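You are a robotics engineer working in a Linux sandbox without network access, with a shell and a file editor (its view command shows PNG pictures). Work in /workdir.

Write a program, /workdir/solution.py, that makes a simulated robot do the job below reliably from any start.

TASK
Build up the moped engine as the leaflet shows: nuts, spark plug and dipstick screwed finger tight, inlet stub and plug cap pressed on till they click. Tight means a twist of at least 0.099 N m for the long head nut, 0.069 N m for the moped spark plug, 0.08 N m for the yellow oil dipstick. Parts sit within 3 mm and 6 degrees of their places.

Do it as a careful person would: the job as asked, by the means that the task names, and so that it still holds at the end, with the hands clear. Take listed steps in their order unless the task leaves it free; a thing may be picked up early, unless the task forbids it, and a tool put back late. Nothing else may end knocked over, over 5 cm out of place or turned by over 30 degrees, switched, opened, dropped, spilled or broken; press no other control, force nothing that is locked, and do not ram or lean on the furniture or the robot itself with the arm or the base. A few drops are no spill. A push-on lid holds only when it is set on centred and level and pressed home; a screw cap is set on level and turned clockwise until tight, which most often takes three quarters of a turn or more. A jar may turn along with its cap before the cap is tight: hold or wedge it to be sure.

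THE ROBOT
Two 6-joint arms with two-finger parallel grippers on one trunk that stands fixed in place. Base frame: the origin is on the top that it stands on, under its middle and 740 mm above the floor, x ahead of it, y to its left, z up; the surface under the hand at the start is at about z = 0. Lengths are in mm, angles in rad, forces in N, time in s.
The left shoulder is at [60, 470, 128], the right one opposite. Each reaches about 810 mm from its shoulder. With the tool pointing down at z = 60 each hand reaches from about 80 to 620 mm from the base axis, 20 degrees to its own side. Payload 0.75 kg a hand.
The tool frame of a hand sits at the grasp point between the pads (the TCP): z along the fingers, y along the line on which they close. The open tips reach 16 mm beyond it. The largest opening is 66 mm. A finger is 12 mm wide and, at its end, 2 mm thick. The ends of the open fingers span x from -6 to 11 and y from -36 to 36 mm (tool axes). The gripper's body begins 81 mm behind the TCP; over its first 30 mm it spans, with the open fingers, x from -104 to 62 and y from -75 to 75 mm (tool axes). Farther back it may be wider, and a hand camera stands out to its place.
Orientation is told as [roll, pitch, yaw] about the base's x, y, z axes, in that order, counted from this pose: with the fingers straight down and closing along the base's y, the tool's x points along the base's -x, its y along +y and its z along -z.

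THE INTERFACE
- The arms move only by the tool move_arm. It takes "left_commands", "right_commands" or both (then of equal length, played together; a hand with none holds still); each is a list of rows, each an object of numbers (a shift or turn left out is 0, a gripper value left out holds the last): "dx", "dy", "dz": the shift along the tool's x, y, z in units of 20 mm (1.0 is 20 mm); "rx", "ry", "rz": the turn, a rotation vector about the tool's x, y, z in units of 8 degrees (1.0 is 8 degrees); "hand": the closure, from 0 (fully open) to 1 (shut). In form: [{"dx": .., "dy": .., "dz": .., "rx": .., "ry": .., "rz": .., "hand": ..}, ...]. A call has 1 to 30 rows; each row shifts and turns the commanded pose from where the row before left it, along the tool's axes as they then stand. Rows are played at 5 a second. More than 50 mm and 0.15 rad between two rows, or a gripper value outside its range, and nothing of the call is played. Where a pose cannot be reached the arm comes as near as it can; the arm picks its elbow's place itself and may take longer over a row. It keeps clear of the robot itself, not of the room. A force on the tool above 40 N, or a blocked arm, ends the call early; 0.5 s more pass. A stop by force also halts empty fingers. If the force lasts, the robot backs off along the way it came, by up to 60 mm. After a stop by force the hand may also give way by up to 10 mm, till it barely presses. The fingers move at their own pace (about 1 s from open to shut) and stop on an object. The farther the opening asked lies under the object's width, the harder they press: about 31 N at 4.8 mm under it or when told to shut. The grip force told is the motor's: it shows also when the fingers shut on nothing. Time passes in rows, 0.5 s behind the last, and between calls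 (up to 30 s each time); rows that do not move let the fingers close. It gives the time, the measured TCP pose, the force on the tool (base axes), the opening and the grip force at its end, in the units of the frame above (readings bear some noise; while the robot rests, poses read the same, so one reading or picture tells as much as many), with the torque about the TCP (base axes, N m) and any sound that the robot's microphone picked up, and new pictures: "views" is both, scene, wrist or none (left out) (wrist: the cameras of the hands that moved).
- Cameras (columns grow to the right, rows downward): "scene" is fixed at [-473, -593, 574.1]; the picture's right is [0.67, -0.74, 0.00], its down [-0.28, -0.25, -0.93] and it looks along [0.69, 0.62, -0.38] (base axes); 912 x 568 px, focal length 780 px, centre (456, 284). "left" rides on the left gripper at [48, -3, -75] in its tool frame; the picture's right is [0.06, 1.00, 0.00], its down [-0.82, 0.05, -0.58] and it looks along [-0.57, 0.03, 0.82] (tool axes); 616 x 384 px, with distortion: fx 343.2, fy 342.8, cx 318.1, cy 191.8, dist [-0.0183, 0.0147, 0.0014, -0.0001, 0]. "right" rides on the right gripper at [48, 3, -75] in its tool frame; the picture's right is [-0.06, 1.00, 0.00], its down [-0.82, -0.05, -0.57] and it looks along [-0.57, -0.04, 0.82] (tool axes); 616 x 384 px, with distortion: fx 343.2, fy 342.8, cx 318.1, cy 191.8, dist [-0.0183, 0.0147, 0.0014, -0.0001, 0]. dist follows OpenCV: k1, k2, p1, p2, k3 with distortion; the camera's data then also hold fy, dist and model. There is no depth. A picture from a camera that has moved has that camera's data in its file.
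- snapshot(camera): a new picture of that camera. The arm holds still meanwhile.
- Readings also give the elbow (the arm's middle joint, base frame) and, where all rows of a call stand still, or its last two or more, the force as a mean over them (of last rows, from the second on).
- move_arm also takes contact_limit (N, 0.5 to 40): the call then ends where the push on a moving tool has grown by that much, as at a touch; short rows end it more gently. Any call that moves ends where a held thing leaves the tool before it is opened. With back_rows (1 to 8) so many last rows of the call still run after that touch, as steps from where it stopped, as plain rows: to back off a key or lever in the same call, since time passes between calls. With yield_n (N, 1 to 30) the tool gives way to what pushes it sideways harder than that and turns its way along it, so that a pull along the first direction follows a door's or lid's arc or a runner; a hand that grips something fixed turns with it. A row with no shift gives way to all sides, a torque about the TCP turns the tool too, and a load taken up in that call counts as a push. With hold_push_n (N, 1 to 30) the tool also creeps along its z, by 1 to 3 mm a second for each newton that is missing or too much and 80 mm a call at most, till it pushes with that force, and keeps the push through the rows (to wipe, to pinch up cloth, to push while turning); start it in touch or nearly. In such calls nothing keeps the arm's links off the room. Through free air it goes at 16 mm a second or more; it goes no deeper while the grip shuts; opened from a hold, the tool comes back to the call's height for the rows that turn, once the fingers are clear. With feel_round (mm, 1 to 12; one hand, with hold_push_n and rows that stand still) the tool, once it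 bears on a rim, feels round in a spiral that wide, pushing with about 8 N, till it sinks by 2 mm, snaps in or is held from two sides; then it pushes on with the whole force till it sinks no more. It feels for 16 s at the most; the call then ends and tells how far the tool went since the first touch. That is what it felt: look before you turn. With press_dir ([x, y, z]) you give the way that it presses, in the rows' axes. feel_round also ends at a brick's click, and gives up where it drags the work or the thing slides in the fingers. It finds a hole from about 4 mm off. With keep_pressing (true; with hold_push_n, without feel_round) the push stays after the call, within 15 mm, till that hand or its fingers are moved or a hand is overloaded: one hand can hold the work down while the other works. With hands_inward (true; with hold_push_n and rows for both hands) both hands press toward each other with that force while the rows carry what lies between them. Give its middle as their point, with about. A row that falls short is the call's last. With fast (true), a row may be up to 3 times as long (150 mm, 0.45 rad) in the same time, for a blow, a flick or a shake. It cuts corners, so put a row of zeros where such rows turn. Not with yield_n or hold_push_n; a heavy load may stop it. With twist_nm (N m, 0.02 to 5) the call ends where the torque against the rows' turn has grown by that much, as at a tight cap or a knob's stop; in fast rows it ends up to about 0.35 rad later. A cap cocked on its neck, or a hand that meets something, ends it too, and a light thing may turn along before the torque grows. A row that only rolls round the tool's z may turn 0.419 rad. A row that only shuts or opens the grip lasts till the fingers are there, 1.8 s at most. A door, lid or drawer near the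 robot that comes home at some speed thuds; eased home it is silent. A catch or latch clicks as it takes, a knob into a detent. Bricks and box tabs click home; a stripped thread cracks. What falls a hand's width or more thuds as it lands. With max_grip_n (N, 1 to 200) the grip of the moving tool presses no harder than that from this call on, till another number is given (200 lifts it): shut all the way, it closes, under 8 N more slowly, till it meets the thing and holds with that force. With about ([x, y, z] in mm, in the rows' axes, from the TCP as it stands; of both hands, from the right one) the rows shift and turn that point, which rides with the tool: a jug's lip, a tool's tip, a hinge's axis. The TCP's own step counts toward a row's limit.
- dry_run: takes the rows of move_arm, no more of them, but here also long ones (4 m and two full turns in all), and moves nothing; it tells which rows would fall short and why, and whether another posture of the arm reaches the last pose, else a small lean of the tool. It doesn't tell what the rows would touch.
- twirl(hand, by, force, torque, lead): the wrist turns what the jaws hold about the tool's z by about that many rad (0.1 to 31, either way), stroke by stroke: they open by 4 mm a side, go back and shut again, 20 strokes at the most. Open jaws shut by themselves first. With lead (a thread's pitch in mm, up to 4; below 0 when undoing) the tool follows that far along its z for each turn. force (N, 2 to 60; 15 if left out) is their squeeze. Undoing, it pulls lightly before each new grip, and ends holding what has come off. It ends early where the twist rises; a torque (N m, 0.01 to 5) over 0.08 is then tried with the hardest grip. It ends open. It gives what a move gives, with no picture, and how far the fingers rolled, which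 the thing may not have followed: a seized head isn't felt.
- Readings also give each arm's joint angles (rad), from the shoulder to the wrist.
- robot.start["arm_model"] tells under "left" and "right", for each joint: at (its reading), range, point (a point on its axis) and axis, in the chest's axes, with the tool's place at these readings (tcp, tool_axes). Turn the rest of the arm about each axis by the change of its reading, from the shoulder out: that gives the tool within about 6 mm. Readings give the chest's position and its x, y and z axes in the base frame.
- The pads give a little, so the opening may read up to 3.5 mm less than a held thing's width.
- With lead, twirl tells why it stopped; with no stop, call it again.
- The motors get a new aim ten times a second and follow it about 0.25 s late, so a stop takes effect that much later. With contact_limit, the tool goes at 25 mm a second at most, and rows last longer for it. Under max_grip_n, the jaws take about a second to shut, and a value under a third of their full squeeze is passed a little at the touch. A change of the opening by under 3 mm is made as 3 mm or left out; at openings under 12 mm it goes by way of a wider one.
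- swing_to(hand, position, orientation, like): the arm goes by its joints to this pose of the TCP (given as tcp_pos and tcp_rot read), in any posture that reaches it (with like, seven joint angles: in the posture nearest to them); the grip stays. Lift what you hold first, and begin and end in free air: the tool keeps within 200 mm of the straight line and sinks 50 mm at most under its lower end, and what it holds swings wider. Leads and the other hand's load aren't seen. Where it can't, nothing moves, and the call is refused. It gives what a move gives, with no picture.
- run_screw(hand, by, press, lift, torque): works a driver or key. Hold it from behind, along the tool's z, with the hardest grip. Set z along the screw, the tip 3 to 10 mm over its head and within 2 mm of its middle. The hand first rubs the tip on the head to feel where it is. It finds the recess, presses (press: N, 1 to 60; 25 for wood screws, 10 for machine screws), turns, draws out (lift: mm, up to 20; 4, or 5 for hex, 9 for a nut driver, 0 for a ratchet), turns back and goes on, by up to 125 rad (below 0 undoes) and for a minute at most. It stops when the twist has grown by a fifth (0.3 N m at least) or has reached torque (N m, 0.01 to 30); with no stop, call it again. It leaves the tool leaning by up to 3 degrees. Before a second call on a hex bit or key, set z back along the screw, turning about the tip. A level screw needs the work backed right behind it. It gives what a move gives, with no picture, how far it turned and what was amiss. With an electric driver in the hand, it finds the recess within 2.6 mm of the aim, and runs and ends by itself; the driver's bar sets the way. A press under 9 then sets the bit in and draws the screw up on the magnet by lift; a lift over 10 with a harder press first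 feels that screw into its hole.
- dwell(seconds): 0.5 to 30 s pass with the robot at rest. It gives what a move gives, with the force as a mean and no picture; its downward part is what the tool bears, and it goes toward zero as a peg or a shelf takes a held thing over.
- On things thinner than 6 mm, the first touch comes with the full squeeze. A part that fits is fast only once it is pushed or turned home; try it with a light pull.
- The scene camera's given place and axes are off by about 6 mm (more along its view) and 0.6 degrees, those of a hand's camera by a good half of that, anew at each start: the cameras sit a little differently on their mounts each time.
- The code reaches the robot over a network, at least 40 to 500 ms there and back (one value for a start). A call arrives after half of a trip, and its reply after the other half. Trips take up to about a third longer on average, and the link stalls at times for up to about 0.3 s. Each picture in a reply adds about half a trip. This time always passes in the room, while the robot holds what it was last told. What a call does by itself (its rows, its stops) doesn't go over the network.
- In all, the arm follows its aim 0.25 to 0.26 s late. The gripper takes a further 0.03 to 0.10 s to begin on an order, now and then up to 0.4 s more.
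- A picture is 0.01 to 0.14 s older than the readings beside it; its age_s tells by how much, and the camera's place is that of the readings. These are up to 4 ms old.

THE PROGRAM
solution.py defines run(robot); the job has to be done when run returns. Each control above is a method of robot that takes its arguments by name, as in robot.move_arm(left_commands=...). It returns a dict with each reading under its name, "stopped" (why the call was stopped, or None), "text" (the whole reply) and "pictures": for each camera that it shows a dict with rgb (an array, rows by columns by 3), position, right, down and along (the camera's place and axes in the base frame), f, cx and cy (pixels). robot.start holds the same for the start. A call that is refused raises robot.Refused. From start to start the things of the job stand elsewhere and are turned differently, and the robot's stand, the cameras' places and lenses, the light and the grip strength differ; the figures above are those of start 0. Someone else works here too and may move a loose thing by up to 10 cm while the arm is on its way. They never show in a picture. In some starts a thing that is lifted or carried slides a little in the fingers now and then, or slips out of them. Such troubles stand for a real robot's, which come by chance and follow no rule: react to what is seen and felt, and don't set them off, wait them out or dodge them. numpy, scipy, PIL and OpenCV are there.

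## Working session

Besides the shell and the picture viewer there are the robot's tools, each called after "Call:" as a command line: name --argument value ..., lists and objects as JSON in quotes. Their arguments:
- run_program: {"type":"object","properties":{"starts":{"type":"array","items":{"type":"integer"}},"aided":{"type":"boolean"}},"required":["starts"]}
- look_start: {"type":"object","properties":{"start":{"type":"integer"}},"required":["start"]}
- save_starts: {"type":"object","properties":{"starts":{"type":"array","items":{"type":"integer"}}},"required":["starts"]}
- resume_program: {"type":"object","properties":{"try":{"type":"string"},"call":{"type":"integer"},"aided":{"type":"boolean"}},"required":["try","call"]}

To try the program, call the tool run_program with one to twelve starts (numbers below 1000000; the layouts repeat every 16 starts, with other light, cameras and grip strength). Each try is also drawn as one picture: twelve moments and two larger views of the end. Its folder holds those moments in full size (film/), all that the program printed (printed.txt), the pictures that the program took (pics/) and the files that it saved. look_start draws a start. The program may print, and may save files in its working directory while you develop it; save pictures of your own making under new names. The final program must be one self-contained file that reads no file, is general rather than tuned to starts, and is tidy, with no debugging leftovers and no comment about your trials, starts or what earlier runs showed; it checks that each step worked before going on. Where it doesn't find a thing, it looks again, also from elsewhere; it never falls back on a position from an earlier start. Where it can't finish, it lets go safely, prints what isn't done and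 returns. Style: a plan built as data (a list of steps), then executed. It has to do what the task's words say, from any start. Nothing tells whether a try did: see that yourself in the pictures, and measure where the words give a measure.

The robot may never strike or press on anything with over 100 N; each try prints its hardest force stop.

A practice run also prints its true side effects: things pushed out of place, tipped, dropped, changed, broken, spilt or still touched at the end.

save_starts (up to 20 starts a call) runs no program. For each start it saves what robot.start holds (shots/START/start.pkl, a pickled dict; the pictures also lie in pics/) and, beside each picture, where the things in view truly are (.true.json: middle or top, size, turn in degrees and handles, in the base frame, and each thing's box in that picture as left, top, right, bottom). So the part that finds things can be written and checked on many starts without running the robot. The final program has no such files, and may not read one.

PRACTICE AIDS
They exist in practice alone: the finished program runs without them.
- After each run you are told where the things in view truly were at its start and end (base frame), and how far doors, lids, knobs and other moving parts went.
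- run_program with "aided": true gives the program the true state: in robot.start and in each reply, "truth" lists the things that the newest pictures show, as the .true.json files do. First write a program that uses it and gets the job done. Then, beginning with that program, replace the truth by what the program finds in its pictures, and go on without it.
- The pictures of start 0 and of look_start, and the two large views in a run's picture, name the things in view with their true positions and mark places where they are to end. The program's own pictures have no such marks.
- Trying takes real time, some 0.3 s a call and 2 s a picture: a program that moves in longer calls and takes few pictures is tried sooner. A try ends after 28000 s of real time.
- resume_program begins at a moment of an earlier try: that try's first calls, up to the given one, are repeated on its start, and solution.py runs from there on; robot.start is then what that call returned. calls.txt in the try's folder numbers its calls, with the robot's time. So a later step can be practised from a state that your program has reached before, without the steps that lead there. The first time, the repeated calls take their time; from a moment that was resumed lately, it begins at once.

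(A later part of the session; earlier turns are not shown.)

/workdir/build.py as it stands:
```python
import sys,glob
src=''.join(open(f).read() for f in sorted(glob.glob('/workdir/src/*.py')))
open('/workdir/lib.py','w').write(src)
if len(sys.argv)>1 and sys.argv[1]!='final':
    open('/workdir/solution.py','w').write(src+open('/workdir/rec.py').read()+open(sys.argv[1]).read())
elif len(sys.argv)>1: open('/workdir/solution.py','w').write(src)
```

View /tmp/m.png

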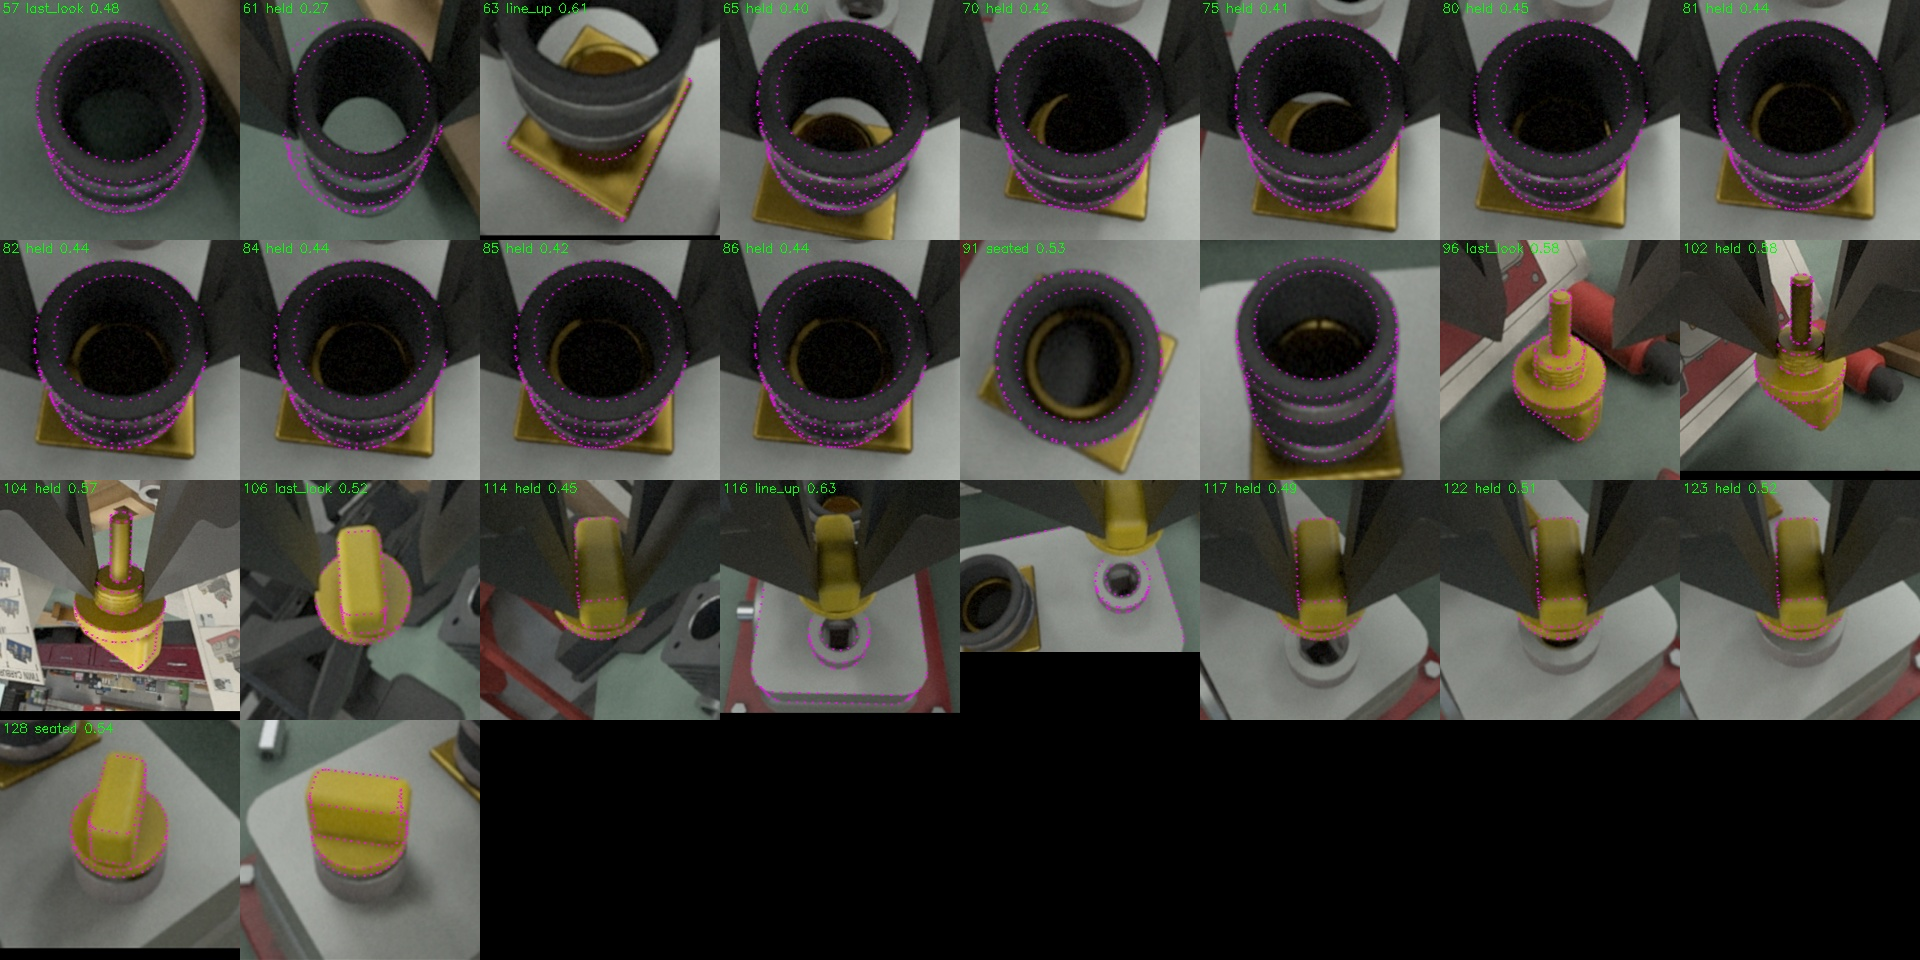

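```bash
cd /workdir && ls && wc -l src/* rec.py build.py exp/*
```

```text
KEEP
RESUME
__pycache__
an1.py
an10.py
an11.py
an12.py
an13.py
an14.py
an15.py
an16.py
an2.py
an3.py
an4.py
an5.py
an6.py
an7.py
an8.py
an9.py
build.py
dbg.py
dev.py
dv.py
exp
lib.py
mont.py
off.py
pics
rec.py
runs
sfm.py
shots
show.py
solution.py
src
start0
  145 src/10_geom.py
  103 src/15_shape.py
  173 src/20_view.py
  220 src/30_arm.py
   86 src/40_calib.py
   85 src/50_parts.py
  203 src/55_find.py
  108 src/60_room.py
  111 src/65_grips.py
   30 src/68_plan.py
  117 src/70_choice.py
  133 src/75_bench.py
  128 src/80_hands.py
   81 src/85_mount.py
   89 rec.py
    6 build.py
   33 exp/e1.py
   40 exp/e2.py
   18 exp/e3.py
   21 exp/e4.py
   10 exp/e5.py
 1940 total
```

```bash
cd /workdir && cat src/10_geom.py src/15_shape.py src/20_view.py
```

```text
from copy import copy
from functools import cached_property, lru_cache

import cv2
import numpy as np
from scipy.sparse import coo_matrix
from scipy.sparse.csgraph import connected_components
from scipy.spatial import ConvexHull
from scipy.spatial.transform import Rotation

cv2.setNumThreads(1)

# ---------------------------------------------------------------- geometry
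# Poses are 4 x 4 matrices; lengths are in mm and angles in rad.

DEG = np.pi / 180
X, Y, Z = np.eye(3)
norm = np.linalg.norm
inv = np.linalg.inv


def unit(v):
    return np.asarray(v, float) / (norm(v, axis=-1, keepdims=True) + 1e-12)


def exp(w):
    return cv2.Rodrigues(np.asarray(w, float))[0]


def log(R):
    return Rotation.from_matrix(R).as_rotvec()


def pose(p=(0, 0, 0), R=None):
    T = np.eye(4)
    T[:3, 3] = p
    if R is not None:
        T[:3, :3] = R
    return T


def shift(x=0.0, y=0.0, z=0.0):
    return pose((x, y, z))


def turn(axis, angle):
    return pose(R=exp(unit(axis) * angle))


def apply(T, points):
    return np.asarray(points, float) @ T[:3, :3].T + T[:3, 3]


def gap(A, B):
    """Shift and rotation vector, in base axes, that take pose A to pose B."""
    return np.r_[B[:3, 3] - A[:3, 3], log(B[:3, :3] @ A[:3, :3].T)]


def nudge(T, d):
    """The inverse of gap: T shifted by d[:3] and turned about its origin by d[3:]."""
    return pose(T[:3, 3] + d[:3], exp(d[3:]) @ T[:3, :3])


def frame(p, z, x):
    """The pose at p with this z axis and its x axis as near to x as can be."""
    z = unit(z)
    x = unit(x - np.dot(x, z) * z)
    return pose(p, np.c_[x, np.cross(z, x), z])


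def heading(angle):
    return np.array([np.cos(angle), np.sin(angle), 0.0])


def wrap(angle, period=2 * np.pi):
    return (angle + period / 2) % period - period / 2


def yaw_of(T):
    return np.arctan2(T[1, 0], T[0, 0])


def angle_between(a, b):
    return np.arccos(np.clip(np.dot(unit(a), unit(b)), -1, 1))


def skew(v):
    o = np.zeros(len(v))
    return np.stack([o, -v[:, 2], v[:, 1], v[:, 2], o, -v[:, 0], -v[:, 1], v[:, 0], o], 1).reshape(-1, 3, 3)


DOWN = pose(R=np.diag([-1.0, 1.0, -1.0]))


def tool_at(p, yaw=0.0, pitch=0.0):
    """Fingers down; the camera looks toward the heading yaw, and more steeply down with pitch."""
    return pose(p) @ turn(Z, yaw) @ turn(Y, pitch) @ DOWN


# -------------------------------------------------------------- kinematics
# Six joints: waist, shoulder, elbow, forearm roll, wrist pitch, wrist roll.

SIDE = {"left": 1, "right": -1}
SHOULDER = {hand: np.array([60.0, 470.0 * s, 128.0]) for hand, s in SIDE.items()}
UPPER_ARM, FOREARM, HAND = np.array([59.55, 0.0, 300.0]), 300.0, 199.8
JOINT_LOW = np.array([-2.9, -1.6, 0.42, -2.6, 0.35, -2.95])
JOINT_HIGH = np.array([2.9, 1.18, 2.9, 2.6, 2.15, 2.95])
STIFFNESS = np.array([43.0, 265.0, 227.0, 10.4, 37.0, 10.4])


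def chain(hand, q):
    """The tool's pose, and each joint's axis and a point on it."""
    R1 = exp(Z * q[0]) @ exp(Y * q[1])
    R2 = R1 @ exp(Y * q[2])
    R3 = R2 @ exp(Z * q[3])
    R4 = R3 @ exp(Y * q[4]) @ exp(Z * q[5])
    elbow = SHOULDER[hand] + R1 @ UPPER_ARM
    wrist = elbow + R2[:, 2] * FOREARM
    axes = np.array([Z, R1[:, 1], R2[:, 1], R2[:, 2], R3[:, 1], R4[:, 2]])
    points = np.array([SHOULDER[hand], SHOULDER[hand], elbow, elbow, wrist, wrist])
    return pose(wrist + R4[:, 2] * HAND, R4), axes, points


def forward(hand, q):
    return chain(hand, q)[0]


def jacobian(hand, q):
    T, axes, points = chain(hand, q)
    return np.c_[np.cross(axes, T[:3, 3] - points), axes].T


def inverse(hand, T):
    """Joint angles for T with the elbow up and the wrist bent down, or None if it is too far."""
    w = T[:3, 3] - T[:3, 2] * HAND - SHOULDER[hand]
    a, b, d = norm(UPPER_ARM), FOREARM, norm(w)
    if not abs(a - b) + 1 < d < a + b:
        return None
    upper = np.arctan2(np.hypot(w[0], w[1]), w[2]) - np.arccos((a * a + d * d - b * b) / (2 * a * d))
    lean = np.arctan2(UPPER_ARM[0], UPPER_ARM[2])
    q0, q1 = np.arctan2(w[1], w[0]), upper - lean
    q2 = np.pi - np.arccos((a * a + b * b - d * d) / (2 * a * b)) + lean
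    W = (exp(Z * q0) @ exp(Y * (q1 + q2))).T @ T[:3, :3]
    return np.array([q0, q1, q2, np.arctan2(W[1, 2], W[0, 2]), np.arccos(np.clip(W[2, 2], -1, 1)),
                     np.arctan2(W[2, 1], -W[2, 0])])


# ------------------------------------------------------------------ shapes

def circle(r, z, x=0.0, y=0.0, n=32):
    a = np.arange(n) * 2 * np.pi / n
    return np.c_[x + r * np.cos(a), y + r * np.sin(a), np.full(n, float(z))]


def rod(r, low, high, x=0.0, y=0.0, n=32):
    return np.r_[circle(r, low, x, y, n), circle(r, high, x, y, n)]


def oblong(half_x, half_y, z, x=0.0, y=0.0, corner=0.0):
    """The outline of a level rectangle with rounded corners."""
    arc = np.linspace(0, np.pi / 2, 6 if corner else 1)
    return np.array([(x + sx * (half_x - corner) + corner * np.cos(a + k * np.pi / 2),
                      y + sy * (half_y - corner) + corner * np.sin(a + k * np.pi / 2), z)
                     for k, (sx, sy) in enumerate(((1, 1), (-1, 1), (-1, -1), (1, -1))) for a in arc])


def block(half_x, half_y, low, high, x=0.0, y=0.0, corner=0.0):
    return np.r_[oblong(half_x, half_y, low, x, y, corner), oblong(half_x, half_y, high, x, y, corner)]


def skin(solid, spacing):
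    """Points all over the surface of a convex solid."""
    points = []
    for corners in solid[ConvexHull(solid).simplices]:
        a, b, c = np.roll(corners, -norm(np.roll(corners, 1, 0) - np.roll(corners, 2, 0), axis=1).argmin(), 0)
        s, t = (np.linspace(0, 1, int(1.3 * norm(side) / spacing) + 2) for side in (b - a, c - b))
        points.append((a + s[:, None, None] * (b - a + t[:, None] * (c - b))).reshape(-1, 3))
    points = np.concatenate([solid] + points)
    return points[np.unique((points // spacing).astype(int) @ (1, 4096, 4096 ** 2), return_index=True)[1]]


class Shape:
    """Convex solids, given by their corners, and closed lines on them (counter-clockwise from outside).

    bulk are solids that hide things and stand in the way, but whose edges are not looked for.
    """

    def __init__(self, solids, lines=(), bulk=(), spacing=1.0):
        self.solids = [*solids, *bulk]
        self.corners = np.concatenate(self.solids)
        self.middle = (self.corners.min(0) + self.corners.max(0)) / 2
        self.radius = norm(self.corners - self.middle, axis=1).max()
        self.centres = np.array([(solid.min(0) + solid.max(0)) / 2 for solid in self.solids])
        self.radii = np.array([norm(solid - centre, axis=1).max() for solid, centre in zip(self.solids, self.centres)])
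        self.faces, edges = [], [np.zeros((0, 4, 3))]
        for k, points in enumerate(self.solids):
            hull = ConvexHull(points)
            self.faces.append(np.unique(hull.equations.round(5), axis=0))
            for c in range(3 * (k < len(solids))):
                ends, other = points[np.delete(hull.simplices, c, 1)], hull.neighbors[:, c]
                n1, n2 = hull.equations[:, :3], hull.equations[other, :3]
                real = (other > np.arange(len(other))) & ((n1 * n2).sum(1) < 0.9999)
                edges.append(np.stack([ends[:, 0], ends[:, 1], n1, n2], 1)[real])
        for line in lines:
            ahead = np.roll(line, -1, 0)
            normal = np.broadcast_to(unit(np.cross(line, ahead).sum(0)), line.shape)
            edges.append(np.stack([line, ahead, normal, normal], 1))
        a, b, n1, n2 = np.concatenate(edges).transpose(1, 0, 2)
        count = np.ceil(norm(b - a, axis=1) / spacing).astype(int)
        i = np.repeat(np.arange(len(a)), count)
        t = (np.arange(len(i)) - (np.cumsum(count) - count)[i] + 0.5) / count[i]
        self.points, self.along = a[i] + (b - a)[i] * t[:, None], unit(b - a)[i]
        self.length = (norm(b - a, axis=1) / count)[i]
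        self.normals = np.stack([n1, n2], 1)[i]
        bend = (n1 * n2).sum(1)[i]
        self.sharp = (bend < 0.8) | (bend > 0.99999)

    def hides(self, points, eye, margin=-0.25):
        """Which points, in the shape's frame, lie behind or within its solids as seen from eye."""
        hidden = np.zeros(len(points), bool)
        way, offsets = eye - points, eye - self.centres
        squares, along = np.einsum("ni,ni->n", way, way)[:, None], way @ offsets.T
        t = np.clip(along / squares, 0, 1)
        passes = (offsets ** 2).sum(1) + t * (t * squares - 2 * along) < (self.radii + margin + 1) ** 2
        for k in np.flatnonzero(passes.any(0)):
            near, faces = np.flatnonzero(passes[:, k] & ~hidden), self.faces[k]
            outside, rate = faces[:, :3] @ points[near].T + (faces[:, 3:] - margin), faces[:, :3] @ way[near].T
            cross = -outside / np.where(np.abs(rate) < 1e-9, 1e-9, rate)
            enter = np.where(rate <= -1e-9, cross, 0).max(0, initial=0)
            hidden[near] = enter < np.where(rate > -1e-9, cross, 1).min(0, initial=1)
        return hidden

    def outline(self, eye):
        """Indices of the edge points that show from eye."""
        facing = np.einsum("nij,nj->ni", self.normals, eye - self.points) > 0
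        i = np.flatnonzero(facing.any(1) & (self.sharp | ~facing.all(1)))
        return i[~self.hides(self.points[i], eye)]

    def around(self, point, radius):
        """This shape with only the edges near a point."""
        shape, near = copy(self), norm(self.points - point, axis=1) < radius
        for name in ("points", "along", "length", "normals", "sharp"):
            setattr(shape, name, getattr(self, name)[near])
        return shape

    @cached_property
    def cloud(self):
        return np.concatenate([skin(solid, np.clip(np.ptp(solid, axis=0).max() / 60, 1.5, 5)) for solid in self.solids])


# ---------------------------------------------------------------- pictures

@lru_cache(maxsize=64)
def fingers(width):
    """Both fingers' blades and knuckles in the tool frame."""
    blade = [(-2, 0, 16.3), (8.8, 0, 16.3), (-2, 1.5, 16.3), (8.8, 1.5, 16.3),
             (-19, 3.5, -40), (21, 3.5, -40), (-19, 23, -40), (21, 23, -40)]
    knuckle = [(x, y, z) for z, xs, ys in ((-39, (-19, 21), (3.5, 23)), (-48, (-25, 28), (4, 25.5)), (-58, (-27, 30), (4, 27)),
                                           (-76, (-19, 20), (5, 28))) for x in xs for y in ys]
    return [(np.array(part) + (0, width / 2, 0)) * (1, s, 1) for s in (1, -1) for part in (blade, knuckle)]


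@lru_cache(maxsize=64)
def finger_shape(width):
    return Shape([], bulk=fingers(width))


@lru_cache(maxsize=8)
def slopes(view):
    """The picture's Lab gradient: three channels along the rows, three down the columns."""
    lab = cv2.cvtColor(view.rgb.astype(np.float32) / 255, cv2.COLOR_RGB2Lab)
    smooth = cv2.GaussianBlur(lab, (0, 0), 0.6) * np.float32([1, 1.5, 1.5])
    return [cv2.Scharr(smooth, cv2.CV_32F, *d, scale=1 / 32) for d in ((1, 0), (0, 1))]


def sample(image, uv):
    flat = np.asarray(uv, np.float32).reshape(-1, 1, 2)
    pieces = [cv2.remap(image, flat[i:i + 30000], None, cv2.INTER_LINEAR) for i in range(0, len(flat), 30000)]
    return np.concatenate(pieces or [np.zeros(0)]).reshape(uv.shape[:-1] + image.shape[2:])


class View:
    """A picture of a hand's camera, freed of distortion, with the arm's state when it was taken."""

    def __init__(self, arm, picture):
        self.arm, self.q, self.width = arm, arm.q.copy(), round(arm.width * 2) / 2
        self.K = np.array([[picture["f"], 0, picture["cx"]], [0, picture["fy"], picture["cy"]], [0, 0, 1]])
        self.f = picture["f"]
        self.rgb = cv2.undistort(picture["rgb"], self.K, np.asarray(picture["dist"], float))
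        self.size = np.array(self.rgb.shape[1::-1])
        self.place()

    def place(self):
        """Works out where the camera was, and which pixels the fingers leave free."""
        self.tool = self.arm.tool_for(self.q)
        self.T = self.tool @ self.arm.mount
        self.eye = self.T[:3, 3]
        self.load = [(self.arm.load.kind.shape, self.tool @ self.arm.held, 1.5)] if self.arm.load else []
        free = np.zeros(self.rgb.shape[:2], np.uint8)
        free[3:-3, 3:-3] = 1
        for part in fingers(self.width):
            outline = cv2.convexHull(self.project(apply(self.tool, part)).round().astype(np.int32))
            cv2.fillConvexPoly(free, outline, 0)
        self.free = cv2.erode(free, np.ones((7, 7), np.uint8))

    def in_hand(self):
        """This view in the tool's frame, for looking at the load."""
        view = copy(self)
        view.tool, view.T, view.eye, view.load = np.eye(4), self.arm.mount, self.arm.mount[:3, 3], []
        return view

    def project(self, points):
        p = (np.asarray(points, float) - self.eye) @ self.T[:3, :3] @ self.K.T
        return p[..., :2] / np.maximum(p[..., 2:], 5.0)

    def depth(self, points):
        return (np.asarray(points, float) - self.eye) @ self.T[:3, 2]

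    def rays(self, uv):
        uv = np.asarray(uv, float)
        return unit(np.concatenate([uv, np.ones_like(uv[..., :1])], -1) @ inv(self.K).T @ self.T[:3, :3].T)

    def on_level(self, uv, z):
        d = self.rays(uv)
        return self.eye + d * (z - self.eye[2]) / np.minimum(d[..., 2:], -1e-3)

    def shows(self, points, screens=()):
        """Which points are in the picture and hidden neither by the fingers or their load nor by screens (shape, pose)."""
        uv = self.project(points)
        shown = (uv > 4).all(1) & (uv < self.size - 5).all(1) & (self.depth(points) > 20)
        if not shown.any():
            return shown
        middle = points[shown].mean(0)
        size, sight = norm(points[shown] - middle, axis=1).max(), unit(middle - self.eye)
        for shape, T, margin in [(finger_shape(self.width), self.tool, 0.8), *self.load, *((*s, -0.25) for s in screens)]:
            offset = apply(T, shape.middle) - self.eye
            if offset @ offset - (offset @ sight) ** 2 < (size + shape.radius) ** 2:
                back = inv(T)
                shown[shown] = ~shape.hides(apply(back, points[shown]), apply(back, self.eye), margin)
        return shown

    def contrast(self, uv, across):
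        """How sharply the colour changes at these pixels in these directions."""
        gx, gy = slopes(self)
        return norm(sample(gx, uv) * across[..., :1] + sample(gy, uv) * across[..., 1:], axis=-1)


# ------------------------------------------------------- fitting to pictures

class Edges:
    """The edge points of a shape at pose T that one view should show."""

    def __init__(self, shape, T, view, screens=()):
        i = shape.outline(apply(inv(T), view.eye))
        i = i[view.shows(apply(T, shape.points[i]), screens)]
        self.view, self.local, self.along, self.length = view, shape.points[i], shape.along[i], shape.length[i]
        self.move(T)

    def move(self, T):
        view = self.view
        self.points = apply(T, self.local)
        self.uv = view.project(self.points)
        run = (view.project(self.points + 0.1 * self.along @ T[:3, :3].T) - self.uv) * 10
        self.pixels = np.minimum(norm(run, axis=1) * self.length, 4.0)
        self.across = unit(run)[:, ::-1] * (1, -1)

    def profile(self, offsets):
        """Contrast at these distances across each point."""
        uv = self.uv[:, None] + self.across[:, None] * offsets[:, None]
        return self.view.contrast(uv, self.across[:, None])

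    def search(self, reach):
        """How far across each point the likeliest true edge lies, and how much to trust that."""
        offsets = np.linspace(-1, 1, 21) * (2 * reach + 1)
        g = self.profile(offsets)
        peak = (g[:, 1:-1] >= g[:, :-2]) & (g[:, 1:-1] > g[:, 2:])
        merit = peak * g[:, 1:-1] ** 2 / (g[:, 1:-1] ** 2 + 2.5) * np.exp(-0.5 * (offsets[1:-1] / (reach + 0.5)) ** 2)
        k, rows = merit.argmax(1) + 1, np.arange(len(g))
        before, top, after = g[rows, k - 1], g[rows, k], g[rows, k + 1]
        fine = np.clip(0.5 * (after - before) / np.maximum(2 * top - before - after, 1e-6), -0.5, 0.5)
        return offsets[k] + fine * (offsets[1] - offsets[0]), merit.any(1) * top ** 2 / (top ** 2 + 2.5)

    def jacobian(self, T):
        """Pixels across each point for each unit of nudge to T."""
        view, z = self.view, self.view.depth(self.points)[:, None]
        tilt = ((self.uv - view.K[:2, 2]) * self.across).sum(1, keepdims=True)
        g = np.c_[self.across * np.diag(view.K)[:2], -tilt] / z @ view.T[:3, :3].T
        return np.c_[g, np.cross(self.points - T[:3, 3], g)]


def fit(shape, T, views, spread, reach=4.0, screens=(), axes=np.eye(3), pivot=None):
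    """The pose near T at which the shape's edges lie on those of the views.

    spread tells how far the pose may differ from T, along and about axes through the shape's point pivot.
    Also gives the share of the edges that was found, and their length in pixels.
    """
    pivot = pose(shape.middle if pivot is None else pivot)
    start, turn_both = T @ pivot, np.kron(np.eye(2), axes)
    prior = turn_both @ np.diag(np.asarray(spread, float) ** -2) @ turn_both.T
    while True:
        seen = [e for e in (Edges(shape, T, view, screens) for view in views) if len(e.uv)]
        for _ in range(3):
            H, b = prior.copy(), -prior @ gap(start, T @ pivot)
            for e in seen:
                d, trust = e.search(reach)
                J = e.jacobian(T @ pivot)
                w = e.pixels * trust / (1 + (d / reach) ** 2) ** 2 / (8 * reach ** 2)
                H += J.T @ (J * w[:, None])
                b += J.T @ (d * w)
            T = nudge(T @ pivot, np.linalg.solve(H, b)) @ inv(pivot)
            for e in seen:
                e.move(T)
        if reach <= 0.8:
            break
        reach = max(0.8, reach / 1.7)
    found = total = 0.0
    for e in seen:
        d, trust = e.search(1.0)
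        found += (e.pixels * trust * np.exp(-0.5 * (d / 0.9) ** 2)).sum()
        total += e.pixels.sum()
    return T, found / (total + 30), total
```

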